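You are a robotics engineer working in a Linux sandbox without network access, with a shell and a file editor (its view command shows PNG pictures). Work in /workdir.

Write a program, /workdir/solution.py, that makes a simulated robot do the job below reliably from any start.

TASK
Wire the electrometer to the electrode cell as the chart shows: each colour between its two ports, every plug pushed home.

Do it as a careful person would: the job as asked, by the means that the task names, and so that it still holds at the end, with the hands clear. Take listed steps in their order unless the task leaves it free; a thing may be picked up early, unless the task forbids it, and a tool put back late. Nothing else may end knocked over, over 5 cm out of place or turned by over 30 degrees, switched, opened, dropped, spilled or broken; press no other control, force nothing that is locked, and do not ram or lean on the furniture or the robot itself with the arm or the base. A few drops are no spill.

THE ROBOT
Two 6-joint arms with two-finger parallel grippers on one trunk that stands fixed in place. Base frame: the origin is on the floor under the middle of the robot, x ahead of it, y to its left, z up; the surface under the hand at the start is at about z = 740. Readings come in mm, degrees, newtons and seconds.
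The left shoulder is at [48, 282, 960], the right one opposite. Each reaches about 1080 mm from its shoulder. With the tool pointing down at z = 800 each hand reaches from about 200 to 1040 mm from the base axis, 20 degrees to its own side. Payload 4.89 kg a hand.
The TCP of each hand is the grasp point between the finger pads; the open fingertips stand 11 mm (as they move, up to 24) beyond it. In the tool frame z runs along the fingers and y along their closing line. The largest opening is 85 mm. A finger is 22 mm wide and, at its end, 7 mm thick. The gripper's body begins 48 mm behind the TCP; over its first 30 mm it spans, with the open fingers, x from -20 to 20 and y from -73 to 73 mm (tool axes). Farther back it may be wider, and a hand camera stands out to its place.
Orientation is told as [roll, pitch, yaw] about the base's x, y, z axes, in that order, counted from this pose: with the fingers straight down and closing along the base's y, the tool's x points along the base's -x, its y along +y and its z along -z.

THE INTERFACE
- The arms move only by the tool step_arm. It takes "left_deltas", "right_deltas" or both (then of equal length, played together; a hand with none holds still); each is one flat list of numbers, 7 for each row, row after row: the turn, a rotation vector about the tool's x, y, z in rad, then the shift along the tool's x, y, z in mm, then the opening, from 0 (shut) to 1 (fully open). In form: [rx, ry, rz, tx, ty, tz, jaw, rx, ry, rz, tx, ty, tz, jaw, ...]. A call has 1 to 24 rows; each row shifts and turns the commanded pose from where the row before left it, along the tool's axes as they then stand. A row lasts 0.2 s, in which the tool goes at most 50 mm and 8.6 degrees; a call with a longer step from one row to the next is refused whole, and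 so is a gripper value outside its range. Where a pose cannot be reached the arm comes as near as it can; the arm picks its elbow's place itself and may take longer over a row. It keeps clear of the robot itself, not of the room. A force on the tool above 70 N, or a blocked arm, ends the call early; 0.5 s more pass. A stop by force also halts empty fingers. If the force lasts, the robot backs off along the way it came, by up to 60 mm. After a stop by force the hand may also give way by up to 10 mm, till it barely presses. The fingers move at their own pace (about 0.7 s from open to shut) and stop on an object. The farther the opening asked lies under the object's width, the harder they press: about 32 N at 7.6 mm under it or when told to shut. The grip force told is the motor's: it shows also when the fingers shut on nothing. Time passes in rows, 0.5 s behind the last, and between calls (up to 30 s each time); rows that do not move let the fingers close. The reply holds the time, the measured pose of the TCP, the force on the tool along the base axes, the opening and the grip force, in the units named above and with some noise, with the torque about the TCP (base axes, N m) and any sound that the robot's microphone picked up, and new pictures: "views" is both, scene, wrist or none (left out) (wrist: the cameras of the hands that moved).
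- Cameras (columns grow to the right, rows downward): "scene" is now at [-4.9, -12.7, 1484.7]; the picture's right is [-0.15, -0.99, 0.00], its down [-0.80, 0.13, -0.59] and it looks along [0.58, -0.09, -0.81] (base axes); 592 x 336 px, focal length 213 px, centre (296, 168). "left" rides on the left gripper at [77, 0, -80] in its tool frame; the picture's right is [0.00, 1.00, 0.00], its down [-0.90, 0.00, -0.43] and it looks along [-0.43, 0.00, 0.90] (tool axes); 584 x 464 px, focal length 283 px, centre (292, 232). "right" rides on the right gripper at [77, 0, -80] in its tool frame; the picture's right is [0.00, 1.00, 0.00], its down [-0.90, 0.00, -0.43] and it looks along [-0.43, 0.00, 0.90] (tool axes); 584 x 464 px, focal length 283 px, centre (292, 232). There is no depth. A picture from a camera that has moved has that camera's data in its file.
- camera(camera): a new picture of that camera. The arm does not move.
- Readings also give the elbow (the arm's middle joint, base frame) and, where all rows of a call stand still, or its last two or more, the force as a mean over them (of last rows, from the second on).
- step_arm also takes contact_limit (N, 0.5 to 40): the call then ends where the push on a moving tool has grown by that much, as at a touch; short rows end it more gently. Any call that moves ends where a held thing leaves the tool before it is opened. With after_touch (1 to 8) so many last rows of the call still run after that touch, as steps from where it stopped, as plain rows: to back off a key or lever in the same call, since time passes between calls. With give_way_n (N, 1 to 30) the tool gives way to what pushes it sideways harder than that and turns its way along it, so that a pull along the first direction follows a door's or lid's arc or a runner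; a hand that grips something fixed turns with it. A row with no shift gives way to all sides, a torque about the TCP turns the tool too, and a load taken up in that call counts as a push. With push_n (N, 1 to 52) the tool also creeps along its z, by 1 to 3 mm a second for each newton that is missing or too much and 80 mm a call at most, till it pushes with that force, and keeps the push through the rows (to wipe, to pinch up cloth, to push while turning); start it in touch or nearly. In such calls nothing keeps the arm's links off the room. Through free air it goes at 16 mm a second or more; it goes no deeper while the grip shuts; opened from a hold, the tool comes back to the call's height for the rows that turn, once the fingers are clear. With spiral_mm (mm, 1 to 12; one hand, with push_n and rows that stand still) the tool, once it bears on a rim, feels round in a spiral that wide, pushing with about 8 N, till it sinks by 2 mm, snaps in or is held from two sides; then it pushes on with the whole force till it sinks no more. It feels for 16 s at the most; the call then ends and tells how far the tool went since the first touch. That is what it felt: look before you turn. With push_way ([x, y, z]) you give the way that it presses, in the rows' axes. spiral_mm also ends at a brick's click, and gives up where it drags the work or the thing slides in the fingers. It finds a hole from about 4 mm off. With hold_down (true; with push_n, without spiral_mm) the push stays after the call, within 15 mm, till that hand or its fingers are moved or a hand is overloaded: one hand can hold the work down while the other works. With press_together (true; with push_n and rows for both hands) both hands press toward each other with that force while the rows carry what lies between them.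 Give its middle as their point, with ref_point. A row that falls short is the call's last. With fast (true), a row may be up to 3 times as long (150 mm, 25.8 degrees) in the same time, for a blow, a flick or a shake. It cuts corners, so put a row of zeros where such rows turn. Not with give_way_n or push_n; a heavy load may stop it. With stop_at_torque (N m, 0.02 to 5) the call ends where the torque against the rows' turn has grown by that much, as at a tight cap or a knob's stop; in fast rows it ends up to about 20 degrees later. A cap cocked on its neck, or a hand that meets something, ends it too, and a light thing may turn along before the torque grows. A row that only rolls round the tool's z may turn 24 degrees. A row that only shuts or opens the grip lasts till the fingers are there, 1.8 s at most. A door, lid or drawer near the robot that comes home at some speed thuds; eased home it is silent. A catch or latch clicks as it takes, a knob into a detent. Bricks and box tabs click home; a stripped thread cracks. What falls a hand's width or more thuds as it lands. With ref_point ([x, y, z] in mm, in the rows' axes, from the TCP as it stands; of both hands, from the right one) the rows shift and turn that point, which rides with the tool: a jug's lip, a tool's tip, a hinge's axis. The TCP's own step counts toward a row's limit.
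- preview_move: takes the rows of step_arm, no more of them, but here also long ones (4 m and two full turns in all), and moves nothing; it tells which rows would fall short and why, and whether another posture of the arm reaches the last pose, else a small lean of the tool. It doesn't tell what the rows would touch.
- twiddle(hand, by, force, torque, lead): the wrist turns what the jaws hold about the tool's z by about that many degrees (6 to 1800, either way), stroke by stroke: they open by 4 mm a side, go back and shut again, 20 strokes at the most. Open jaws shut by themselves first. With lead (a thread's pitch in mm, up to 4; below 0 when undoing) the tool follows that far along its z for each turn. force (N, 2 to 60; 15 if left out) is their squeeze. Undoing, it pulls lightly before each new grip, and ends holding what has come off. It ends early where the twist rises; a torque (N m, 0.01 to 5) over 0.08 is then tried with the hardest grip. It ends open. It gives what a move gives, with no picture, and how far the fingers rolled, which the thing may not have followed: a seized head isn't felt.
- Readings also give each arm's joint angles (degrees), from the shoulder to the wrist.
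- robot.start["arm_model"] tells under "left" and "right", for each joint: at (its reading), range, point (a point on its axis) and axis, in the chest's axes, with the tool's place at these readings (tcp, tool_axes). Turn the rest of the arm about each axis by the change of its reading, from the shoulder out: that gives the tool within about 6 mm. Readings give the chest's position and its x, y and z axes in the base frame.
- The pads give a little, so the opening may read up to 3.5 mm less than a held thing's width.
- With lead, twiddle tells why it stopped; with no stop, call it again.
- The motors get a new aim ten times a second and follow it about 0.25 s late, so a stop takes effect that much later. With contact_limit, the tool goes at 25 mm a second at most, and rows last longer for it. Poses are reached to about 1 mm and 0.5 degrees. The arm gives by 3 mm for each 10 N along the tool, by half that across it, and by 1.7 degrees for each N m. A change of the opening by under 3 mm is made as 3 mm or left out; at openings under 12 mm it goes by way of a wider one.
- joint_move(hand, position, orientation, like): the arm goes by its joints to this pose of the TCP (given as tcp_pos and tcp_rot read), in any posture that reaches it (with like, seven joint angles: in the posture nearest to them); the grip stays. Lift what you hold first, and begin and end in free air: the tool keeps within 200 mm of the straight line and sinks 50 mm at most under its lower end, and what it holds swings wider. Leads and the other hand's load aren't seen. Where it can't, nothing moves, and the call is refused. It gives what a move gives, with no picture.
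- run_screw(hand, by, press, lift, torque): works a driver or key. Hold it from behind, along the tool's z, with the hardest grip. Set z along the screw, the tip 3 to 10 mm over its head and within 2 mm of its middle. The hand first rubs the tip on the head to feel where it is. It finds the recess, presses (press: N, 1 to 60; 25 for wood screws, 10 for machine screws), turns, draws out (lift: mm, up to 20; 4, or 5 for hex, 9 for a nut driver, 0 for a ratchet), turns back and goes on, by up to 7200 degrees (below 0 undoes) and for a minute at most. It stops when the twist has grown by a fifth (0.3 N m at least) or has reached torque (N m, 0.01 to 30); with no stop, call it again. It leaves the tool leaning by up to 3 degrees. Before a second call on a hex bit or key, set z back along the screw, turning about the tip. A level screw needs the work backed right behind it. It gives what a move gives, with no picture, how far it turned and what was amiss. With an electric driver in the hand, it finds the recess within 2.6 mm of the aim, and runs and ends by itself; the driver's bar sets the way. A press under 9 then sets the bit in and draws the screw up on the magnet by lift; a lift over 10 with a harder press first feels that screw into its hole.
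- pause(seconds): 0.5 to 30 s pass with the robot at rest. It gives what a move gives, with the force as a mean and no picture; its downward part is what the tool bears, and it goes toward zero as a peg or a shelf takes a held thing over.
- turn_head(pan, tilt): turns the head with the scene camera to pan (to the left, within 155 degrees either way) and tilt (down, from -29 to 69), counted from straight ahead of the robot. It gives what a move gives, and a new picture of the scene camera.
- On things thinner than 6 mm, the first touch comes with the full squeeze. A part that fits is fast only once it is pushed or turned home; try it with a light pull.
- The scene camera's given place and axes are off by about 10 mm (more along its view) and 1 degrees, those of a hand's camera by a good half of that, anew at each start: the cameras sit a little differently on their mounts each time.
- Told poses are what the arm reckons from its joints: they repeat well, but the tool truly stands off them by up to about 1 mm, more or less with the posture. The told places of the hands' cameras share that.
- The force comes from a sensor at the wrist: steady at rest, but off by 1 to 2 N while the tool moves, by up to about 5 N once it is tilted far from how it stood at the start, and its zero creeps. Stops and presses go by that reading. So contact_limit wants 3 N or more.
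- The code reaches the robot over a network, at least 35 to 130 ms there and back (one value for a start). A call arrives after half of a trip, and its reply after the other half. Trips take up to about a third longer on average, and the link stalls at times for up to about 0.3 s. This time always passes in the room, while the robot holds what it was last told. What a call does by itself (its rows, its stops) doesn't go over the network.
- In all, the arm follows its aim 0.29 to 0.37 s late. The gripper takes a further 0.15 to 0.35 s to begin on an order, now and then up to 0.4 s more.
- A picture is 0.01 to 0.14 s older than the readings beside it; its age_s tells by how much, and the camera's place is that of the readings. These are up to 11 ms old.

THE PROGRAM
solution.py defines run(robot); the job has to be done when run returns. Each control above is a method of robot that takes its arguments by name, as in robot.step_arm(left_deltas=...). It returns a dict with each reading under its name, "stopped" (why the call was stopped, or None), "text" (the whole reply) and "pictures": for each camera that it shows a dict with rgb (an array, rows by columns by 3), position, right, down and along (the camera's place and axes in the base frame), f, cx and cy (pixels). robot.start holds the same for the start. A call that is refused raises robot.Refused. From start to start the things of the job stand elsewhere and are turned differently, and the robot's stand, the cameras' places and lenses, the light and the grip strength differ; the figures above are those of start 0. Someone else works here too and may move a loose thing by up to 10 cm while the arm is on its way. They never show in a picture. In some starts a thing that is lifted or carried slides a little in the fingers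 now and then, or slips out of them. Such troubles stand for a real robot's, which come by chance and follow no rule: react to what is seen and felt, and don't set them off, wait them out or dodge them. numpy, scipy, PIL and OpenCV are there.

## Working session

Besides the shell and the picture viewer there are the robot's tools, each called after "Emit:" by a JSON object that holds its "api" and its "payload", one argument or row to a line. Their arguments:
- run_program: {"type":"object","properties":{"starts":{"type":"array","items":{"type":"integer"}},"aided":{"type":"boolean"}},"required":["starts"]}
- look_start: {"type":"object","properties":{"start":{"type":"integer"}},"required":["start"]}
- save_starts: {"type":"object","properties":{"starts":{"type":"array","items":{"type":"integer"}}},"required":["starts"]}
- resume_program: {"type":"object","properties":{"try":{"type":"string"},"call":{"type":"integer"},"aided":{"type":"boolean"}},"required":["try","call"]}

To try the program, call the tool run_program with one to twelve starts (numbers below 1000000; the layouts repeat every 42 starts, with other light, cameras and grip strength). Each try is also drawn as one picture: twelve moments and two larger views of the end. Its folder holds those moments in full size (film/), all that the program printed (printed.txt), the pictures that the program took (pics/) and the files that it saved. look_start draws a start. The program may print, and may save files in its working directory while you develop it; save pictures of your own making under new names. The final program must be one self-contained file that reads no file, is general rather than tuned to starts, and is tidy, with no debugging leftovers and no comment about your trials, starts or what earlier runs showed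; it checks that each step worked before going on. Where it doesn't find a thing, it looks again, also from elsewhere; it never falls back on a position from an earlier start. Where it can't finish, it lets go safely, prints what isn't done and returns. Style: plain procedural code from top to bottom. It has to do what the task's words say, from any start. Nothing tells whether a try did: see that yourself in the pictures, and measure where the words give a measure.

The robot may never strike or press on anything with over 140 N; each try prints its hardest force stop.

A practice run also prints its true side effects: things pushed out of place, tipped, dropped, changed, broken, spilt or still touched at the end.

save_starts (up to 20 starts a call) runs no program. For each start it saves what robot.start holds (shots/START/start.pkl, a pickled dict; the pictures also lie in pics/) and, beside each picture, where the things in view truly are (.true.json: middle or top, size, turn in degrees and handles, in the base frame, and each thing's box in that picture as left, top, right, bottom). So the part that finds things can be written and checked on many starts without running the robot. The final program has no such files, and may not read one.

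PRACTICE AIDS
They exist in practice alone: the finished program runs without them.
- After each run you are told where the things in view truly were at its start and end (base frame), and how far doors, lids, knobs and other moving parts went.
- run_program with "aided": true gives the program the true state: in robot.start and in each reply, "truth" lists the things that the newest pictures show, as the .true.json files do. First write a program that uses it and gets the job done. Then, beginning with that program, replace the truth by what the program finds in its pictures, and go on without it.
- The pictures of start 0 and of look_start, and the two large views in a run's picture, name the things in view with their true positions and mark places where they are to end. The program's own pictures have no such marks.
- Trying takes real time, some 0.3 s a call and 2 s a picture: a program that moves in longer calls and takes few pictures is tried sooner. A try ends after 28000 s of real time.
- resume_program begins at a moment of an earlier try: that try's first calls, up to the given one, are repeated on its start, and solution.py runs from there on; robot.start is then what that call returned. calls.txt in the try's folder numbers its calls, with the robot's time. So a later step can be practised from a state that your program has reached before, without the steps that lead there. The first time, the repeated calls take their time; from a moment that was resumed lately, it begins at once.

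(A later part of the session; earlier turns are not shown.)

```bash
cd /workdir && cat src/g_act.py src/z_run.py src/harness.py
```

```text
# ---------------------------------------------------------------- handling the leads

def close_on(s, grip):
    """Lower the open fingers onto a grip and shut them; returns whether they got down."""
    down = move(s, drawn_back(grip.pose, HOVER), grip.pose, opening=grip.opening, pace=6, touching=True, contact_limit=10)
    if not down and s.pose[2] > grip.pose[2] + 4.5:
        return False
    move(s, grip.pose if down else drawn_back(s.pose, 0.5), opening=0, rest=2, touching=True)
    return True


def holds_plug(s):
    return 11.0 < grip_width(s) < 14.3


def let_go(s, opening=GRIP_OPENING):
    move(s, s.pose, opening=opening, rest=2, touching=True)


def take_plug(s, plug, grip, firm):
    """Look at the plug again from close by, grip it, firmly if asked and possible, and draw it from under any cord.

    Returns whether it is held.
    """
    look_from(s, drawn_back(grip.pose, HOVER), GRIP_OPENING)
    chart = map_bench(s.view)
    seen = fit_plug(chart, plug.colour, plug.place, plug.yaw)
    note(s, "hover", colour=plug.colour, was=(plug.place, plug.yaw), now=(seen.place, seen.yaw), score=seen.score)
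    better = None
    if seen.score > 0.55:
        plug.place, plug.yaw = seen.place, seen.yaw
        merge_maps(s, s.charts + [chart])
        better = first_reachable(s, sorted(plug_grips(s, plug), key=lambda other: other.cost - 25 * (firm and other.firm)))
    first_try = all(np.linalg.norm(grip.pose[:3] - failed[:3]) > 20 for failed in s.failed)
    if not better or (first_try and better.cost > grip.cost + 40) or abs(better.pose[3] - grip.pose[3]) > 30:
        s.failed.append(grip.pose)
        return False
    note(s, "grip", pose=better.pose, cost=better.cost, cover=better.cover)
    s.failed.append(better.pose)
    if not (close_on(s, better) and holds_plug(s)):
        return False
    place, axes = hand_place(s)
    s.held = SimpleNamespace(offset=axes.T @ (plug.place - place) * (1, 0, 1), tilt=better.pose[4], firm=better.firm)
    withdrawn = s.pose + np.r_[4 * Z - 42 * heading(plug.yaw), 0, 0, 0]
    over_pin = sample(s.clutter, along_plug(plug.place, plug.yaw, np.arange(23.0, PIN_END, 2), [-5, 5])).max(axis=0).min() > 0.45
    over_body = foreign_colour(s, plug.colour, along_plug(plug.place, plug.yaw, np.arange(0.0, 24, 2))) > 0.4
    if (over_pin or over_body) and clearance(withdrawn, GRIP_OPENING, obstacles_near(s, withdrawn[:3], plug)) > 0:
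        move(s, s.pose + np.r_[4 * Z, 0, 0, 0], withdrawn, pace=12)
    return holds_plug(s)


def holding_pose(s, place, yaw):
    """The pose of the hand that brings the held plug to this place and yaw."""
    return np.r_[place - tool_axes(yaw, s.held.tilt, 0) @ s.held.offset, yaw, s.held.tilt, 0]


def carry(s, place, yaw, **options):
    """Lift the held plug over the others, and bring it to this place and yaw."""
    goal = holding_pose(s, place, yaw)
    turned = within_reach(s, goal)
    goal = goal if turned is None else turned
    height = goal[2] + CARRY_HEIGHT - place[2]
    lifted = drawn_back(s.pose, height - s.pose[2])
    clear = np.r_[min(lifted[0], -60), lifted[1], height, lifted[3], goal[4:]]
    arrived = move(s, lifted, clear, np.r_[goal[:2], height, goal[3:]], goal, pace=32, **options)
    return arrived and holds_plug(s)


def lay_down(s, colour, place, yaw):
    """Put the held plug down at a clear spot."""
    spot, yaw = free_spot(s, colour, place, np.clip(yaw, -90, 90) * np.array([1, 0.6, 0.2]), 25)
    note(s, "lay", spot=spot, turn=yaw)
    if grip_width(s) > 3:
        carry(s, spot + 8 * Z, yaw)
    if grip_width(s) > 3:
        move(s, np.r_[s.pose[:2], holding_pose(s, spot, yaw)[2] + 0.5, s.pose[3:]], pace=6, contact_limit=5)
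    let_go(s)


def pull_cord(s, colour, end, grip, rise):
    """Draw a plug that cannot be taken into the open by its cord: back along the cord, then up and to a clear spot."""
    s.failed.append(grip.pose)
    look_from(s, drawn_back(grip.pose, HOVER), grip.opening)
    note(s, "cord", pose=grip.pose, length=grip.length)
    if close_on(s, grip) and grip_width(s) > 1.5:
        handle = grip.length - RELIEF_END
        spot, yaw = free_spot(s, colour, end, grip.forward + np.array([0, -30, 30, -60, 60]), 50, handle)
        note(s, "lay", spot=spot, turn=yaw)
        low = drawn_back(s.pose, 6)
        drawn = low - np.r_[45 * heading(grip.forward), 0, 0, 0]
        if clearance(drawn, 4, obstacles_near(s, drawn[:3])) < 0 or drawn[0] > max(low[0], -60):
            drawn = low
        high = drawn_back(drawn, rise)
        high[0] = min(high[0], -70)
        goal = (spot - handle * heading(yaw)).clip((BENCH_EDGE + 10, -380, 0), (-80, 350, 10))
        goal = np.r_[goal[:2], low[2], low[3] + yaw - grip.forward, 0, 0]
        if not move(s, low, drawn, high, np.r_[goal[:2], high[2], goal[3:]], goal, pace=6, contact_limit=8):
            move(s, np.r_[s.pose[:2], min(s.pose[2], FINGERTIP + 50), s.pose[3:]], pace=6, contact_limit=8)
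    let_go(s, grip.opening)


def resistance(s, *poses):
    """Go through the poses with the held plug; returns the force with which the port or the panel pushes back."""
    move(s, *poses, pace=7, rest=1, touching=True)
    note(s, "press", force=hand_force(s) - s.rest_force, pose=s.pose)
    return (s.rest_force - hand_force(s))[0]


def rocked(pose, pivot, turn):
    """The pose tilted about a point."""
    return np.r_[pivot + tool_axes(0, turn, 0) @ TOOL_DOWN @ (pose[:3] - pivot), pose[3], pose[4] + turn, pose[5]]


def enter_port(s, port):
    """Feel for the port with the pin of the held plug, and rock the plug till the pin slides half way in.

    Returns whether it did.
    """
    start, slack = s.pose, 1.5 * min(s.setbacks[port], 3)
    for aside, up in SEARCH:
        lined_up = start + (0, aside, up, 0, 0, 0)
        if resistance(s, np.r_[start[0], s.pose[1:]], lined_up, ahead(lined_up, STANDOFF + 6)) < 10:
            break
    else:
        return False
    half_way = ahead(lined_up, STANDOFF + PIN_LENGTH / 2 + 0.5)
    if resistance(s, half_way) < 9.5 + slack:
        return True
    nose_up, nose_down = np.arange(4, 31 - start[4], 4), -np.arange(4, 13 + start[4], 4)[:4]
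    for turn in np.r_[nose_down, nose_up] if up < 0 else np.r_[nose_up, nose_down]:
        if resistance(s, rocked(half_way, s.ports[port] + 5 * X, turn)) < 5.5 + slack:
            return True
    return False


def push_home(s, port, distance):
    """Push the held plug, whose pin is in the port, about so far till it snaps in; returns whether it was resisted."""
    start = s.pose
    for beyond in (4, 7, 10):
        went = move(s, ahead(start, distance + beyond), pace=5, touching=True, contact_limit=30)
        force = (s.rest_force - hand_force(s))[0]
        note(s, "push", gap=start[0] + distance - hand_place(s)[0][0], force=hand_force(s) - s.rest_force, heard=list(s.heard))
        if any("snap" in sound for sound in s.heard):
            s.allowed[port] = HOME_GAP
            break
        if not went or force > 19:
            break
    return force > 15


def release(s):
    """Stop pushing and open the fingers."""
    move(s, np.r_[hand_place(s)[0] - 0.5 * X, s.pose[3:]], opening=GRIP_OPENING, rest=3, touching=True)


def connect(s, port):
    """Bring the held plug to its port and push it in; returns whether it is in."""
    before = seat(s, port) - (PIN_LENGTH + STANDOFF) * X
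    if not carry(s, before, 0, rest=2, trim=0.9):
        return False
    note(s, "inhand", held=s.held.__dict__, port=port, colour=s.wiring[port])
    outside, s.rest_force, s.heard = s.pose, hand_force(s), []
    if not (enter_port(s, port) and holds_plug(s)):
        move(s, ahead(s.pose, -PIN_LENGTH), ahead(outside, -15), pace=10)
        return False
    s.gaps[port], s.allowed[port] = 0.0, -np.inf
    push_home(s, port, PIN_LENGTH / 2 - 0.5)
    release(s)
    return True


def move_plug(s, plug, grip, port):
    """Take a plug to its port; without a port or a firm grip, or if it will not go in, take it to a clear spot."""
    if not take_plug(s, plug, grip, firm=port is not None):
        if s.opening == 0:
            let_go(s)
    elif port is None or not s.held.firm:
        lay_down(s, plug.colour, plug.place, plug.yaw)
    elif not connect(s, port):
        s.setbacks[port] += 1
        lay_down(s, plug.colour, seat(s, port) - 40 * X, 0.0)


def push_again(s, port):
    """Take hold of a plug that stands out of its port or has not snapped in, and push it home."""
    s.setbacks[port] += 1
    gap = s.gaps[port]
    pose = np.r_[seat(s, port) - (gap + 6) * X + (5 - FINGERTIP) * tool_axes(0, 8, 0)[:, 2], 0, 8, 0]
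    look_from(s, drawn_back(pose, HOVER), GRIP_OPENING)
    s.rest_force, s.heard = hand_force(s), []
    if close_on(s, SimpleNamespace(pose=pose, opening=GRIP_OPENING)):
        if grip_width(s) < 3:
            del s.gaps[port]
        elif holds_plug(s) and push_home(s, port, gap) and not s.heard and gap < HOME_GAP + 0.5 * s.setbacks[port]:
            s.allowed[port] = gap + 1
    release(s)


# ---------------------------------------------------------------- the job

def open_ports(s):
    return [port for port in s.wiring if s.gaps.get(port, np.inf) > s.allowed[port]]


def wire_up(s):
    """Look, do the most promising step, and so on till every plug is seen to be home."""
    idle = 0
    for _ in range(ROUNDS):
        survey(s, aside=(0, 40, -40)[idle % 3])
        if not open_ports(s):
            return
        steps = list_steps(s)
        idle = 0 if steps else idle + 1
        if idle > 3:
            break
        if steps:
            cost, action, arguments = min(steps, key=lambda step: step[0])
            note(s, "step", action=action.__name__, cost=cost, what=arguments, steps=steps)
            action(s, *arguments)
    raise Stuck("no way was found to go on")


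def hands_off(s):
    """Put down what the hand still holds, and raise it clear of the leads."""
    take_hand(s, s.hand)
    if 1.5 < grip_width(s) < 16 and s.pose[0] < -PIN_END - 8:
        move(s, np.r_[s.pose[:2], FINGERTIP, s.pose[3:]], opening=0, pace=6, contact_limit=5)
    let_go(s)
    move(s, drawn_back(s.pose, max(0.0, 2 * TRAVEL_HEIGHT - s.pose[2])))


def run(robot):
    s = SimpleNamespace(robot=robot, reply=robot.start, hand=None, mount=np.zeros(6), heard=[], wiring={}, gaps={},
                        loose=[], failed=[], setbacks=[0] * len(PORT_Y), allowed=[-np.inf] * len(PORT_Y))
    try:
        find_bench(s)
        calibrate(s)
        note(s, "cal")
        read_chart(s)
        wire_up(s)
    except (Stuck, robot.Refused) as trouble:
        left = [f"the {s.wiring[port]} plug for port {port + 1} from the left" for port in sorted(open_ports(s))]
        print(f"Not done, because {trouble}. Not home: {', '.join(left) or 'all plugs'}.")
        if s.hand:
            hands_off(s)
    else:
        print("All ten plugs are home.")




# ======== development harness
import pickle, time, traceback
LOG=[]
def _short(v):
    if isinstance(v,SimpleNamespace):
        if hasattr(v,'colour'): return '%s@%s/%.0f'%(v.colour,v.place[:2].round().astype(int).tolist(),v.yaw)
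        return 'grip(c%.0f t%.0f r%.0f l%.0f)'%(v.cost,v.pose[4],v.pose[5],v.lift)
    if isinstance(v,np.ndarray): return str(v.round(1).tolist())
    if isinstance(v,(tuple,list)): return '('+' '.join(_short(x) for x in v)+')'
    if isinstance(v,(float,np.floating)): return '%.2f'%v
    if callable(v): return v.__name__
    return str(v)
TXT=open('notes.txt','w')
def note(s,tag,**kw):
    if tag=='inhand': s.robot.camera(camera=s.hand)
    if tag=='step':
        kw['steps']=[_short(x) for x in sorted(kw['steps'],key=lambda x:x[0])[:12]]; kw['what']=_short(kw['what'])
        kw['loose']=[(p.colour,p.place.copy(),p.yaw,p.score) for p in s.loose]; kw['gaps']=dict(s.gaps); kw['failed']=list(s.failed); kw['setbacks']=list(s.setbacks); kw['wiring']=s.wiring
    print(CALLS[0],'t%.0f'%s.reply['t'],tag,*['%s=%s'%(k,_short(v)) for k,v in kw.items() if k not in('steps','loose','failed','wiring','held','setbacks','gaps')],file=TXT,flush=True)
    LOG.append(dict(kind='note',tag=tag,call=CALLS[0],origin=s.origin.copy(),yaw=s.yaw,mount=s.mount.copy(),ports=getattr(s,'ports',None),pic=LAST[0],**kw))
CALLS=[0]; LAST=[None]
class Spy:
    def __init__(self,robot):
        self._r=robot; self.start=robot.start; self.Refused=robot.Refused
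        LOG.append(dict(kind='start',reply=self._slim(robot.start)))
    def _slim(self,r):
        r=dict(r)
        if r.get('pictures'):
            r['pictures']={k:{**v,'rgb':cv2.imencode('.png',np.asarray(v['rgb']))[1]} for k,v in r['pictures'].items()}
            LAST[0]=len(LOG)
        return r
    def __getattr__(self,name):
        def call(**kw):
            r=getattr(self._r,name)(**kw); CALLS[0]+=1
            LOG.append(dict(kind='call',name=name,call=CALLS[0],args=kw,reply=self._slim(r)))
            return r
        return call
_run=run
def run(robot):
    t0=time.time()
    try:
        _run(Spy(robot))
    finally:
        pickle.dump(LOG,open('log.pkl','wb'))
        print('real %.0f cpu %.0f'%(time.time()-t0,time.process_time()))
```

```bash
cd /workdir && cat src/c_find.py src/e_see.py
```

```text
# ---------------------------------------------------------------- finding the ports

def guess_bench(s, pictures):
    """Likely places (x, y, yaw) of the bench frame in the base frame: two rows of five dark spots under bright tops."""
    base = SimpleNamespace(origin=np.zeros(3), yaw=0.0)
    step, corner, size = 3.0, np.array([100.0, -1000.0, BENCH_HEIGHT + PORT_Z]), (350, 667)
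    maps = []
    for picture in pictures:
        view = make_view(base, picture)
        grey = view.rgb.mean(axis=2)
        ports = flatten(view, grey, corner, step * X, step * Y, size)
        level = np.log(ports + 15)
        spots = (blur(level, 13 / step) - blur(level, 4 / step)) * cv2.erode(np.uint8(ports > 0), np.ones((9, 9)))
        maps.append((spots, np.log(blur(flatten(view, grey, corner + 40 * Z, step * X, step * Y, size), 5 / step) + 15)))
    guesses = []
    for yaw in np.arange(-90.0, 91.0, 3.0):
        inward, along = heading(yaw)[:2] / step, heading(yaw + 90)[:2] / step
        total = np.zeros(size[::-1], np.float32)
        for spots, tops in maps:
            between = np.maximum(shifted(spots, *PITCH / 2 * along), shifted(spots, *-PITCH / 2 * along)).clip(0)
            bright = np.minimum(shifted(tops, *10 * inward), shifted(tops, *70 * inward)) - shifted(tops, *-14 * inward)
            port = np.clip((spots - between) / 0.08, -0.25, 1) * (0.4 + np.clip(2 * bright, 0, 0.6))
            row = sum(shifted(port, *k * PITCH * along) for k in range(-2, 3))
            row = cv2.dilate(row.clip(0) ** 2, np.ones((3, 3)))
            total += cv2.dilate(shifted(row, *PORT_Y[2] * along) + shifted(row, *PORT_Y[7] * along), np.ones((9, 9)))
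        total = blur(total, 2)
        guesses += [(total[v, u], corner[0] + step * u, corner[1] + step * v, yaw) for v, u in peaks(total, 41, 0)[:3]]
    places = []
    for _, x, y, yaw in sorted(guesses, reverse=True):
        if all(np.hypot(x - p[0], y - p[1]) > 120 or abs(yaw - p[2]) > 20 for p in places):
            places.append((x, y, yaw))
    return places[:3]


def choose_hand(s):
    """Work with the arm that stands nearer to the leads; draw the other one back to its own side."""
    corners = [to_base(s, [-150, y, 0, 0, 0, 0])[0][:2] for y in (-250, 370)]
    pivots = {hand: np.array(model["point"][0][:2]) for hand, model in s.robot.start["arm_model"].items()}
    worker, idle = sorted(pivots, key=lambda hand: max(np.linalg.norm(c - pivots[hand]) for c in corners))
    take_hand(s, idle)
    rest = [pivots[idle][0] + 340, pivots[idle][1] * 1.1, BENCH_HEIGHT + 360]
    move(s, np.r_[spin(-s.yaw) @ (rest - s.origin), s.pose[3:]])
    take_hand(s, worker)


def panel_discs(view):
    return find_discs(view, np.array([0.0, 340.0, 110.0]), -0.5 * Y, -0.5 * Z, (1360, 300), 2 * PORT_RADIUS)


def match_rows(view):
    """The shift and turn of the bench frame that put the most ports on discs in the view, and their number."""
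    discs = panel_discs(view)
    discs = view.eye + (discs - view.eye) * ((PORT_Z - view.eye[2]) / (discs[:, 2:] - view.eye[2]))
    spots = discs[:, 0] + 1j * discs[:, 1]
    best = 0, np.zeros(3), 0.0
    for (a, b), (i, j) in product(permutations(spots, 2), combinations(range(10), 2)):
        scale = (a - b) / (1j * (PORT_Y[i] - PORT_Y[j]))
        if j - i < 3 or abs(abs(scale) - 1) > 0.08 or abs(np.angle(scale)) > 0.35:
            continue
        middle = a - scale * 1j * PORT_Y[i]
        gaps = np.abs(middle + scale * 1j * PORT_Y[:, None] - spots).min(axis=1)
        count = np.sum(np.where(gaps < 4, 1 - gaps / 40, 0))
        if count > best[0]:
            best = count, np.array([middle.real, middle.imag, 0.0]), np.degrees(np.angle(scale))
    return best


def find_bench(s):
    """Set the bench frame from the first pictures, and confirm it with a closer look."""
    pictures = list(s.robot.start["pictures"].values())
    pan, tilt = s.robot.start["head pan, tilt"]
    for turn in (0, -25, 25):
        if turn:
            pictures = [s.robot.turn_head(pan=pan + turn, tilt=tilt)["pictures"]["scene"], s.picture]
        for x, y, yaw in guess_bench(s, pictures):
            s.origin, s.yaw = np.array([x, y, BENCH_HEIGHT]), yaw
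            choose_hand(s)
            for pose in ([-150, 0, 260, 0, 18, 0], [-190, 40, 260, 0, 20, 0]):
                count, shift, twist = match_rows(look_from(s, pose, FULL_OPENING))
                if count > 7.2:
                    set_frame(s, shift, twist)
                    return
    raise Stuck("the ports were not found")


def port_places(boxes):
    """The ten ports, from the place and yaw of the middle port of each box."""
    return np.array([box[:3] - k * PITCH * heading(box[3] + 90) for box in boxes.reshape(2, 4) for k in range(-2, 3)])


def calibrate(s):
    """Fit the camera's mount and the places of the ports to pictures of the ports from many sides."""
    poses = [[-85, 135, 150, 0, 22, 0], [-50, 135, 100, 0, 10, 0], [-95, 30, 150, 40, 15, 0],
             [-95, -30, 150, -40, 15, 0], [-50, -135, 100, 0, 10, 0], [-85, -135, 150, 0, 22, 0],
             [-60, 0, 150, 0, 42, 0]]
    spare = [[-100, 80, 130, 20, 25, 0], [-100, -80, 130, -20, 25, 0], [-120, 0, 200, 0, 25, 0]]
    boxes = np.array([0, PORT_Y[2], PORT_Z, 0, 0, PORT_Y[7], PORT_Z, 0])
    sightings = []

    def misses(unknown):
        ports = port_places(unknown[6:])
        errors = [(project(make_view(s, picture, unknown[:6]), ports[seen]) - pixels).ravel()
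                  for picture, seen, pixels in sightings]
        return np.concatenate(errors + [unknown[:3] / 30, unknown[3:6] / 0.05, (unknown[6:] - boxes) / 100])

    for number, pose in enumerate([None] + poses + spare):
        if pose is not None:
            look_from(s, pose)
        view = make_view(s, s.picture, s.mount)
        discs = panel_discs(view)
        gaps = np.linalg.norm(project(view, port_places(boxes))[:, None] - project(view, discs), axis=2)
        scale = view.f / np.linalg.norm(port_places(boxes) - view.eye, axis=1)
        seen = np.nonzero(gaps.min(axis=1, initial=1e3) < 14 * scale)[0]
        if len(seen) >= 2:
            sightings.append((s.picture, seen, project(view, discs)[gaps.argmin(axis=1)[seen]]))
        if not sightings:
            continue
        fit = least_squares(misses, np.r_[s.mount, boxes], loss="soft_l1", f_scale=0.3, x_scale="jac")
        s.mount, boxes = fit.x[:6], fit.x[6:]
        if number >= len(poses) and len(sightings) >= len(poses) and np.percentile(np.abs(fit.fun), 80) < 1:
            break
    else:
        raise Stuck("the camera could not be calibrated on the ports")
    ports = port_places(boxes)
    shift = ports.mean(axis=0) - PORT_Z * Z
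    turn = np.degrees(np.arctan2(ports[9, 0] - ports[0, 0], ports[0, 1] - ports[9, 1]))
    set_frame(s, shift, turn)
    s.ports = (ports - shift) @ spin(turn)


# ---------------------------------------------------------------- seeing the leads

def cell(points):
    """Rows and columns of places in a map of the bench."""
    return np.moveaxis(np.asarray(points)[..., :2] - MAP_CORNER, -1, 0)


def sample(image, points):
    return map_coordinates(image, cell(points), order=1)


def along_plug(place, yaw, lengths, widths=(0.0,)):
    """A grid of points laid out along and across a heading."""
    lengths, widths = np.meshgrid(lengths, widths, indexing="ij")
    return place + lengths[..., None] * heading(yaw) + widths[..., None] * heading(yaw + 90)


def map_bench(view, height=PLUG_RADIUS):
    """How strongly each colour shows at each place of a level plane, in mm steps."""
    corner = np.r_[MAP_CORNER, height]
    x, y = np.mgrid[:MAP_SIZE[1], :MAP_SIZE[0]] + MAP_CORNER[:, None, None]
    ahead = (x - view.eye[0]) * view.axes[0, 2] + (y - view.eye[1]) * view.axes[1, 2] + (height - view.eye[2]) * view.axes[2, 2]
    shown = (flatten(view, np.float32(~view.hidden), corner, Y, X, MAP_SIZE) > 0.99) & (ahead > 0)
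    seen = shown & (x < np.where((np.abs(y) > BOX_END + 30) | (np.abs(y) < 22), 25, 5))
    rgb = blur(flatten(view, view.rgb, corner, Y, X, MAP_SIZE), 0.6)
    on_top = seen & (x > BENCH_EDGE) & (x < -20) & (np.abs(y) < 400)
    bench = np.median(rgb[on_top][::7], axis=0) + 1 if on_top.any() else np.full(3, 128.0)
    shade, grey = chroma(rgb / bench), np.float32(rgb / bench).mean(axis=2)
    plain = np.float32(seen & (np.abs(shade) < 0.2))
    filling = (cv2.blur(plain * grey.clip(0, 1.3), (61, 61)) + 1e-3) / (cv2.blur(plain, (61, 61)) + 1e-3)
    ground = np.uint8(100 * np.where(plain, grey, filling).clip(0.3, 2.5))
    ground = blur(np.float32(cv2.dilate(cv2.medianBlur(ground, 51), np.ones((11, 11)))), 4) / 100
    shade /= (ground + grey) / 2
    tints = {}
    for colour, (hue, strength) in HUES.items():
        turned = shade * np.exp(-1j * np.radians(hue))
        tints[colour] = (turned.real - 1.2 * np.abs(turned.imag)) / strength
    headroom = np.clip(0.7 * (255 / bench.mean() / ground - 1), 0.15, 0.45)
    tints["white"] = (grey / ground - 1.04 - 3 * (np.abs(shade) - 0.14).clip(0)) / headroom
    tints = {colour: np.float32(tint.clip(0, 1) * seen) for colour, tint in tints.items()}
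    return SimpleNamespace(eye=view.eye, height=height, seen=seen, tints=tints)


def onto(chart, points):
    """Where points in space show in a map."""
    return chart.eye + (points - chart.eye) * (chart.height - chart.eye[2]) / (points[..., 2:] - chart.eye[2])


def plug_outline(chart, place, yaw, points):
    """How far inside a plug's outline, as the map shows it, these points of the map lie."""
    angles = np.linspace(0, 2 * np.pi, 12, endpoint=False)[:, None]
    circle = np.cos(angles) * heading(yaw + 90) + np.sin(angles) * Z
    depths = []
    for part in ((BODY_END, PLUG_RADIUS), (-BODY_END, PLUG_RADIUS)), ((-BODY_END, 4.5), (RELIEF_END, 3.0)):
        rims = onto(chart, np.vstack([place + length * heading(yaw) + radius * circle for length, radius in part]))
        sides = ConvexHull(rims[:, :2]).equations
        depths.append(-(points[:, :2] @ sides[:, :2].T + sides[:, 2]).max(axis=1))
    return np.maximum(*depths)


def fit_plug(chart, colour, place, yaw, front=27.0):
    """The plug of this colour that lies near this place and yaw, with a score of how well it shows.

    Only its part behind the length front counts.
    """
    plug = SimpleNamespace(colour=colour, place=np.array(place, float), yaw=yaw, score=0.0, chart=chart)
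    others = [tint for name, tint in chart.tints.items() if name != colour]

    def misses(pose):
        depth = plug_outline(chart, np.r_[pose[:2], place[2]], pose[2], points) + np.tanh(pose[3])
        lack = 0.5 + 0.5 * np.tanh(depth / 1.3) - shown
        return np.r_[lack * np.where(lack > 0, 1, 0.5), pose[3]]

    for _ in range(2):
        points = onto(chart, along_plug(plug.place, plug.yaw, np.arange(-27.0, front), np.arange(-13.0, 14))).reshape(-1, 3)
        depth = plug_outline(chart, plug.place, plug.yaw, points)
        clear = sample(chart.seen, points) & (sum(sample(tint, points) for tint in others) < 0.4)
        if np.mean(clear[depth > 0]) < 0.5 or np.mean(sample(chart.seen, points)[depth > 0]) < 0.8:
            return plug
        points = points[clear & (depth > -4.5)]
        shown = sample(chart.tints[colour], points)
        fit = least_squares(misses, np.r_[plug.place[:2], plug.yaw, 0], x_scale=[1, 1, 3, 1], ftol=1e-3, max_nfev=12)
        plug.place, plug.yaw = np.r_[fit.x[:2], place[2]], wrap(fit.x[2])
    depth = plug_outline(chart, plug.place, plug.yaw, points)
    shaded = 1.2 if colour == "white" else 0.0
    rim, around = (depth > 0.8 + shaded) & (depth < 3 + shaded), depth < -1.5
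    plug.score = shown @ rim / max(rim.sum(), 1) - 0.6 * shown @ around / max(around.sum(), 1)
    return plug


def plug_stencil(yaw):
    """A filter that answers to a plug of this yaw seen from above."""
    x, y = np.mgrid[-34:35, -34:35]
    length = x * heading(yaw)[0] + y * heading(yaw)[1]
    width = np.abs(y * heading(yaw)[0] - x * heading(yaw)[1])
    radius = np.interp(length, [-33, -32, RELIEF_END, -BODY_END - 1, -BODY_END, BODY_END + 1, BODY_END + 2],
                       [-9, 2, 3, 4.5, PLUG_RADIUS, PLUG_RADIUS, -1])
    inside = np.clip(radius - width + 0.5, 0, 1)
    return np.float32((2 * inside - ((width < 10.5) & (length > -32) & (length < 27))) / inside.sum())


STENCILS = [plug_stencil(yaw) for yaw in range(0, 360, 10)]


def find_plugs(chart, colour, seated=()):
    """All that looks like a plug of this colour on the bench, apart from those seated at the given places."""
    tint, plugs = chart.tints[colour].copy(), []

    def erase(place, yaw):
        corners = onto(chart, along_plug(place, yaw, [RELIEF_END, BODY_END + 3], [-PLUG_RADIUS, PLUG_RADIUS]))
        cv2.fillConvexPoly(tint, np.int32(cell(corners.reshape(4, 3)[[0, 1, 3, 2]])[::-1].T.round()), 0)

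    for place in seated:
        erase(place, 0.0)
    for _ in range(5):
        _, peak, _, (column, row) = cv2.minMaxLoc(blur(tint, 4))
        if peak < 0.48:
            break
        patch = cv2.getRectSubPix(tint, (97, 97), (float(column), float(row)))
        answers = np.array([cv2.matchTemplate(patch, stencil, cv2.TM_CCORR) for stencil in STENCILS])
        turn, down, across = np.unravel_index(np.argmax(answers), answers.shape)
        plug = fit_plug(chart, colour, np.r_[MAP_CORNER + (row + down - 14, column + across - 14), chart.height], 10.0 * turn)
        if plug.score > 0.55 and answers.max() > 0.35:
            plugs.append(plug)
            erase(plug.place, plug.yaw)
        cv2.circle(tint, (column, row), 7, 0, -1)
    return plugs


def broad_parts(tint):
    """What is left of a tint without the things as thin as a cord."""
    return cv2.morphologyEx(tint, cv2.MORPH_OPEN, cv2.getStructuringElement(cv2.MORPH_ELLIPSE, (9, 9)))


def merge_maps(s, charts):
    """Set the colours and the clutter on the bench, each place from the nearest map that shows it."""
    x, y = np.ogrid[:MAP_SIZE[1], :MAP_SIZE[0]]
    ranges = [np.where(c.seen, (x + MAP_CORNER[0] - c.eye[0]) ** 2 + (y + MAP_CORNER[1] - c.eye[1]) ** 2 + c.eye[2] ** 2, 1e9)
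              for c in charts]
    nearest = np.argmin(ranges, axis=0)
    s.tints = {colour: np.choose(nearest, [c.tints[colour] for c in charts]) for colour in COLOURS}
    sheen = broad_parts(s.tints["white"])
    s.tints["white"] -= sheen * (sheen < 0.85)
    s.clutter = blur(np.max(list(s.tints.values()), axis=0), 0.8)
    s.lumps = broad_parts(s.clutter)


def seat(s, port):
    """The place of a plug that is home in this port."""
    return s.ports[port] - BODY_END * X


def seat_gap(s, chart, port):
    """How far the plug in this port stands out, or None if no plug shows there."""
    plug = fit_plug(chart, s.wiring[port], seat(s, port) - 3 * X, 0.0, front=2.0)
    gap, aside, _ = seat(s, port) + GAP_BIAS * X - plug.place
    note(s, "gap", port=port, gap=gap, aside=aside, score=plug.score, turn=plug.yaw)
    return gap if plug.score > 0.5 and abs(aside) < 4 and abs(plug.yaw) < 15 and gap < PIN_LENGTH - 3 else None


def survey(s, aside=0.0):
    """Look the bench over: set s.gaps for the plugs in ports, and s.loose, the plugs on the bench."""
    sides = sorted((175, -175), key=lambda y: abs(y - s.pose[1]))
    views = []
    for y in sides:
        views.append(look_from(s, [-58 - abs(aside), y + aside, 240, 0, -9, 0], GRIP_OPENING))
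        note(s, "survey")
    raised = [map_bench(view, PORT_Z) for view in views] if s.gaps else []
    for port in list(s.gaps):
        gap = seat_gap(s, min(raised, key=lambda chart: abs(chart.eye[1] - PORT_Y[port])), port)
        if gap is None or gap > s.allowed[port]:
            gap = seat_gap(s, map_bench(look_from(s, [5, PORT_Y[port], 150, 0, 0, 0]), PORT_Z), port)
        s.gaps[port] = gap
    s.gaps = {port: gap for port, gap in s.gaps.items() if gap is not None}
    s.charts = [map_bench(view) for view in views]
    merge_maps(s, s.charts)
    s.loose = []
    for colour in COLOURS:
        seated = [seat(s, port) - gap * X for port, gap in s.gaps.items() if s.wiring[port] == colour]
        sightings = [plug for chart in s.charts for plug in find_plugs(chart, colour, seated)] if len(seated) < 2 else []
        plugs = []
        for plug in sorted(sightings, key=lambda p: np.linalg.norm(p.place - p.chart.eye) / 500 - min(p.score, 0.9)):
            if all(np.abs(spin(-other.yaw) @ (plug.place - other.place) / (25, 8, 1)).max() > 1 for other in plugs):
                plugs.append(plug)
        s.loose += plugs[:2 - len(seated)]


def trace_cord(s, colour, place, yaw):
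    """Places and headings at 5 mm steps along the cord that leaves a place toward this yaw."""
    tint, turns, path, unseen = blur(s.tints[colour], 1.2), np.arange(-30.0, 31.0, 5.0), [], 0
    while unseen < 6 and len(path) < CORD_LENGTH / 5:
        shown = np.array([sample(tint, along_plug(place, yaw + turn, np.arange(3.0, 16, 2))).mean() for turn in turns])
        yaw += turns[np.argmax(shown - np.abs(turns) / 300)]
        place = place + 5 * heading(yaw)
        unseen = 0 if sample(tint, place[None])[0] > 0.2 else unseen + 1
        path.append((np.r_[place[:2], CORD_RADIUS], yaw))
    return path[:len(path) - unseen]
```

```bash
cd /workdir && cat brief.sh calls.py steps.py lg.py ed.py mkexp.py; ls runs | tail -12; ls runs/016_start23; sh brief.sh 016_start23 200
```

```text
# one line per step
grep -v -E " gap | survey| inhand| chart| cal" runs/$1/notes.txt | sed -E 's/ was=.*score=/ s/; s/colour=[a-z]+//; s/pose=\[[^]]*\]//; s/action=//; s/what=//; s/slant=\[0.0, /[/; s/force=\[([-0-9.]+),[^]]*\]/F\1/; s/heard=//; s/heard: //; s/cost=([-0-9]+)\.[0-9]+/c\1/; s/cover=/cv/' | awk '{ if($3=="step"){printf "\n%s %s",$1,$2; s=4} else s=3; for(i=s;i<=NF;i++) printf " %s",$i; printf " |"}' | cut -c1-${2:-260}; echo
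from lg import *
L=load(sys.argv[1]); a,b=int(sys.argv[2]),int(sys.argv[3])
n=notes(L)[-1]
for e in L:
    if e['kind']=='note' and a<=e['call']<=b: print('   NOTE',e['tag'])
    if e['kind']=='call' and a<=e['call']<=b:
        r=e['reply']
        if 'left_tcp_pos' not in r: print(e['call'],e['name']); continue
        p=S.spin(-n['yaw'])@(np.array(r['left_tcp_pos'])-n['origin']); ro=r['left_tcp_rot']
        print(e['call'],r['t'],p.round(1),'y%.1f t%.1f r%.1f'%(S.wrap(ro[2]-n['yaw']),-ro[1],ro[0]),'F',(S.spin(-n['yaw'])@r['left_wrist_force']).round(1),'w',r['left_grip_width'],('J',r['left_joint angles']) if len(sys.argv)>4 else '',[l[:200] for l in r['text'].split('\n') if not l.startswith(('left','right','chest','head ','t:','pictures'))] or '')
from lg import *
L=load(sys.argv[1]); lo,hi=(int(sys.argv[2]),int(sys.argv[3])) if len(sys.argv)>3 else (0,9999)
ims=[]; sv=[]; st=1.6
def panel(sv,n):
    o={}
    for m in sv[-2:]:
        v=view(L,m); o[v.eye[1]>0]=S.flatten(v,v.rgb,[30,430,6.5],-st*S.Y,-st*S.X,(520,185))
    k=int(430/st); im=bgr(np.hstack([o.get(True,o.get(False))[:,:k],o.get(False,o.get(True))[:,k:]]))
    P=lambda p:(int((430-p[1])/st),int((30-p[0])/st))
    if n:
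        for c,p,yaw,sc in n['loose']: cv2.circle(im,P(p),3,(255,0,255),1); cv2.circle(im,P(p+24*S.heading(yaw)),1,(255,0,255),-1)
        cv2.putText(im,'%d %s %s'%(n['call'],n['action'],n['what'][:52]),(2,180),0,.36,(0,0,0),3);cv2.putText(im,'%d %s %s'%(n['call'],n['action'],n['what'][:52]),(2,180),0,.36,(255,255,255),1)
    return im
for n in notes(L):
    if n['tag']=='survey': sv.append(n)
    if n['tag']=='step' and n['action']!='push_again' and lo<=n['call']<=hi: ims.append(panel(sv,n))
if hi==9999: ims.append(panel(sv,None))
mont(ims,'v/a.png',3,1)
import pickle, cv2, glob, numpy as np, importlib, sys
from types import SimpleNamespace as NS
from mont import mont
import solution as S
def load(run):
    return pickle.load(open(glob.glob(f'/workdir/runs/{run}')[0]+'/log.pkl','rb'))
def pic(L,i,cam='left'):
    p=dict(L[i]['reply']['pictures'][cam]); p['rgb']=cv2.imdecode(p['rgb'],1); return p
def state(n): return NS(origin=n['origin'],yaw=n['yaw'],mount=n['mount'],ports=n['ports'],hand='left')
def view(L,n,i=None):
    i=n['pic'] if i is None else i
    s=state(n); v=S.make_view(s,pic(L,i),n['mount'])
    while 'left_tcp_pos' not in L[i].get('reply',{}): i-=1
    s.reply=L[i]['reply']; v.hidden=S.finger_mask(s,v); return v
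def notes(L,tag=None): return [e for e in L if e['kind']=='note' and (tag is None or e['tag']==tag)]
def bgr(im):
    im=np.clip(im,0,255).astype('u1')
    return np.ascontiguousarray(im[...,::-1]) if im.ndim==3 else cv2.cvtColor(im,cv2.COLOR_GRAY2BGR)
def truths(L,n):
    T={}
    for e in L:
        if e is n: break
        for t in (e.get('reply') or {}).get('truth') or []:
            if 'plug' in t['name']: T[(t['name'].split()[0],tuple(t['centre']))]=S.spin(-n['yaw'])@(np.array(t['centre'])-n['origin'])
    return [(k[0],v) for k,v in T.items()]
def sub(p,a,b):
    t=open(p).read(); assert a in t,(p,a); open(p,'w').write(t.replace(a,b,1))
def between(p,a,b,new):
    t=open(p).read(); i=t.index(a); j=t.index(b,i) if b else len(t); open(p,'w').write(t[:i]+new+t[j:])
H='src/a_head.py'; G='src/b_geom.py'; C='src/c_find.py'; D='src/d_chart.py'; E='src/e_see.py'; F='src/f_plan.py'; A='src/g_act.py'; R='src/z_run.py'
from lg import *
run,call,body=sys.argv[1],int(sys.argv[2]),sys.argv[3]
L=load(run); n=[n for n in notes(L) if n['call']<=call][-1]; st=[m for m in notes(L,'step') if m['call']<=call]
h=[m for m in notes(L,'inhand') if m['call']<=call]
base=''.join(open(f).read() for f in sorted(glob.glob('src/[a-g]_*.py')))+open('src/z_run.py').read()
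pre='''
def restore(robot):
    robot.start.setdefault("arm_model",%r); robot.start.setdefault("chest position",%r)
    s=SimpleNamespace(robot=robot,reply=robot.start,mount=np.array(%r),heard=[],wiring=%r,gaps=%r,loose=[],failed=[],setbacks=[0]*10,allowed=[HOME_GAP]*10,
        origin=np.array(%r),yaw=%r,ports=np.array(%r))
    take_hand(s,"left")
'''%(L[0]['reply']['arm_model'],list(L[0]['reply']['chest position']),n['mount'].tolist(),st[-1]['wiring'],{k:float(v) for k,v in st[-1]['gaps'].items()},n['origin'].tolist(),float(n['yaw']),n['ports'].tolist())
if h: pre+='    s.held=SimpleNamespace(offset=np.array(%r),tilt=%r); s.port=%d\n'%(h[-1]['held']['offset'].tolist(),float(h[-1]['held']['tilt']),h[-1]['port'])
pre+='    return s\n'
open('solution.py','w').write(base+pre+open(body).read()+open('src/harness.py').read())
014_start20
015_start20
016_start0
016_start1
016_start13
016_start14
016_start2
016_start23
016_start27
016_start28
016_start7
016_start8
calls.txt
film
film.png
log.pkl
notes.txt
pics
printed.txt
solution.py

14 t39 move_plug c-13 (red@[-208, 68]/-120 grip(c1 t8 r0 l0) 8) | hover s0.96 | grip c0 cv4.71 | press F-2.3 | press F-6.0 | push gap=-1.53 F-11.8 (snap) |
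25 t68 move_plug c-2 (green@[-179, -94]/77 grip(c1 t8 r0 l0) 0) | hover s0.93 | grip c1 cv5.34 | press F-3.9 | press F-2.8 | push gap=0.66 F-15.9 (snap) |
36 t95 move_plug c2 (red@[-188, 58]/-171 grip(c1 t8 r0 l0) 1) | hover s0.96 | grip c0 cv4.71 | press F-3.3 | press F-7.3 | push gap=-0.66 F-11.8 (snap) |
49 t128 move_plug c19 (white@[-65, -33]/64 grip(c1 t8 r0 l0) 9) | hover s0.69 | grip c0 cv4.71 | press F-2.1 | press F-5.4 | push gap=-1.07 F-9.6 (snap) |
60 t153 move_plug c29 (blue@[-140, 334]/95 grip(c1 t8 r0 l0) 2) | hover s0.92 | grip c0 cv4.71 | press F-4.3 | press F-3.0 | push gap=0.43 F-13.7 (snap) |
71 t179 move_plug c31 (white@[-33, -48]/64 grip(c11 t0 r-20 l0) None) | hover s0.93 | grip c11 cv2.00 | lay spot=[-170.0, -30.0, 6.5] turn=64.55 |
79 t200 move_plug c33 (yellow@[-29, 59]/-89 grip(c13 t0 r25 l0) None) | hover s0.96 | grip c12 cv2.00 | lay spot=[-130.0, 225.0, 6.5] turn=-88.56 |
87 t225 move_plug c18 (white@[-162, -12]/103 grip(c1 t8 r0 l0) 3) | hover s0.88 | grip c0 cv4.71 | press F-3.7 | press F-2.7 | push gap=0.01 F-12.4 (snap) |
98 t252 move_plug c21 (blue@[-105, 338]/100 grip(c1 t8 r0 l0) 5) | hover s0.91 | grip c0 cv4.71 | press F-3.9 | press F-3.0 | push gap=-0.11 F-12.0 (snap) |
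109 t278 move_plug c25 (yellow@[-118, 46]/-103 grip(c6 t8 r0 l0) None) | hover s0.96 | grip c11 cv2.20 |
115 t298 move_plug c31 (yellow@[-166, 75]/-87 grip(c12 t0 r0 l4) None) | hover s0.97 |
118 t311 move_plug c37 (yellow@[-124, 48]/-106 grip(c17 t0 r0 l4) None) | hover s0.98 | grip c17 cv2.20 |
124 t331 move_plug c-2 (yellow@[-133, 52]/-116 grip(c11 t8 r0 l0) 4) | hover s0.97 | grip c11 cv4.71 | press F-2.3 | press F-3.7 | push gap=-1.04 F-10.5 (snap) |
136 t360 move_plug c55 (yellow@[-136, 78]/-53 grip(c20 t0 r0 l4) None) | hover s0.90 | grip c23 cv2.20 | lay spot=[-130.0, 195.0, 6.5] turn=-50.47 |
145 t382 move_plug c22 (yellow@[-164, 207]/-139 grip(c1 t8 r0 l0) 7) | hover s0.98 | grip c0 cv4.71 | press F-3.1 | press F-3.7 | push gap=-0.87 F-11.2 (snap) |
158 t416 pull_cord c73 (green [-243.5, 182.6, 2.0] grip(c3 t0 r0 l-0) 100) | cord length=25.00 | lay spot=[-150.0, 225.0, 6.5] turn=170.00 |
168 t454 pull_cord c75 (green [-243.0, 201.3, 2.0] grip(c5 t0 r0 l-0) 100) | cord length=45.00 | lay spot=[-160.0, 225.0, 6.5] turn=165.00 |
178 t492 pull_cord c154 (green [-86.7, 155.2, 2.0] grip(c84 t0 r8 l-0) 100) | cord length=15.00 | lay spot=[-120.0, 225.0, 6.5] turn=-115.00 |
186 t520 pull_cord c157 (green [-95.0, 147.9, 2.0] grip(c88 t0 r8 l-0) 100) | cord length=15.00 | lay spot=[-110.0, 210.0, 6.5] turn=-120.00 |
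194 t545 pull_cord c169 (green [-95.9, 148.9, 2.0] grip(c99 t0 r8 l-0) 100) | cord length=25.00 | lay spot=[-120.0, 210.0, 6.5] turn=-115.00 |
202 t568 pull_cord c173 (green [-97.4, 148.9, 2.0] grip(c104 t0 r8 l-0) 100) | cord length=15.00 | lay spot=[-120.0, 210.0, 6.5] turn=-115.00 |
210 t593 pull_cord c118 (green [-101.9, 146.8, 2.0] grip(c49 t0 r8 l-0) 100) | cord length=35.00 |
216 t612 pull_cord c179 (green [-101.7, 146.9, 2.0] grip(c110 t0 r0 l-0) 100) | cord length=15.00 | lay spot=[-120.0, 210.0, 6.5] turn=-115.00 |
224 t637 pull_cord c173 (green [-101.9, 141.8, 2.0] grip(c104 t0 r8 l-0) 100) | cord length=15.00 |
229 t654 pull_cord c200 (green [-102.5, 142.5, 2.0] grip(c130 t0 r8 l-0) 100) | cord length=35.00 | lay spot=[-120.0, 210.0, 6.5] turn=-120.00 |
237 t676 pull_cord c181 (green [-104.4, 143.3, 2.0] grip(c112 t0 r8 l-0) 100) | cord length=15.00 | lay spot=[-120.0, 210.0, 6.5] turn=-105.00 |
245 t704 pull_cord c102 (green [-97.2, 158.8, 2.0] grip(c32 t0 r8 l-0) 100) | cord length=35.00 | lay spot=[-130.0, 225.0, 6.5] turn=-95.00 |
253 t727 pull_cord c91 (green [-98.9, 166.2, 2.0] grip(c21 t0 r8 l-0) 100) | cord length=45.00 | lay spot=[-130.0, 225.0, 6.5] turn=-85.00 |
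266 t758 pull_cord c52 (green [-20.4, 77.4, 6.5] grip(c17 t0 r0 l-0) 35) | cord length=145.00 |
277 t787 move_plug c66 (green@[-258, 66]/179 grip(c71 t8 r0 l0) 6) | hover s0.00 |
287 t817 move_plug c74 (green@[-259, 66]/179 grip(c79 t0 r0 l0) 6) | hover s0.00 |
297 t848 move_plug c85 (green@[-258, 67]/179 grip(c89 t0 r10 l0) 6) | hover s0.00 |
307 t880 move_plug c93 (green@[-258, 66]/179 grip(c97 t0 r-10 l0) 6) | hover s0.00 |
317 t912 move_plug c101 (green@[-258, 66]/179 grip(c105 t8 r0 l0) 6) | hover s0.00 |
327 t943 move_plug c111 (green@[-258, 67]/179 grip(c116 t0 r10 l0) 6) | hover s0.00 |
337 t974 pull_cord c114 (green [-258.2, 66.9, 6.5] grip(c80 t0 r0 l-0) 35) | cord length=15.00 | lay spot=[-190.0, 30.0, 6.5] turn=-176.50 |
347 t1007 move_plug c1 (green@[-191, 25]/-173 grip(c1 t8 r0 l0) 6) | hover s0.97 | grip c0 cv4.71 | press F-4.0 | press F-3.9 | push gap=-0.54 F-13.9 (snap) |
361 t1042 push_again cost=-50 (5) | push gap=3.81 F-26.2 () |
```

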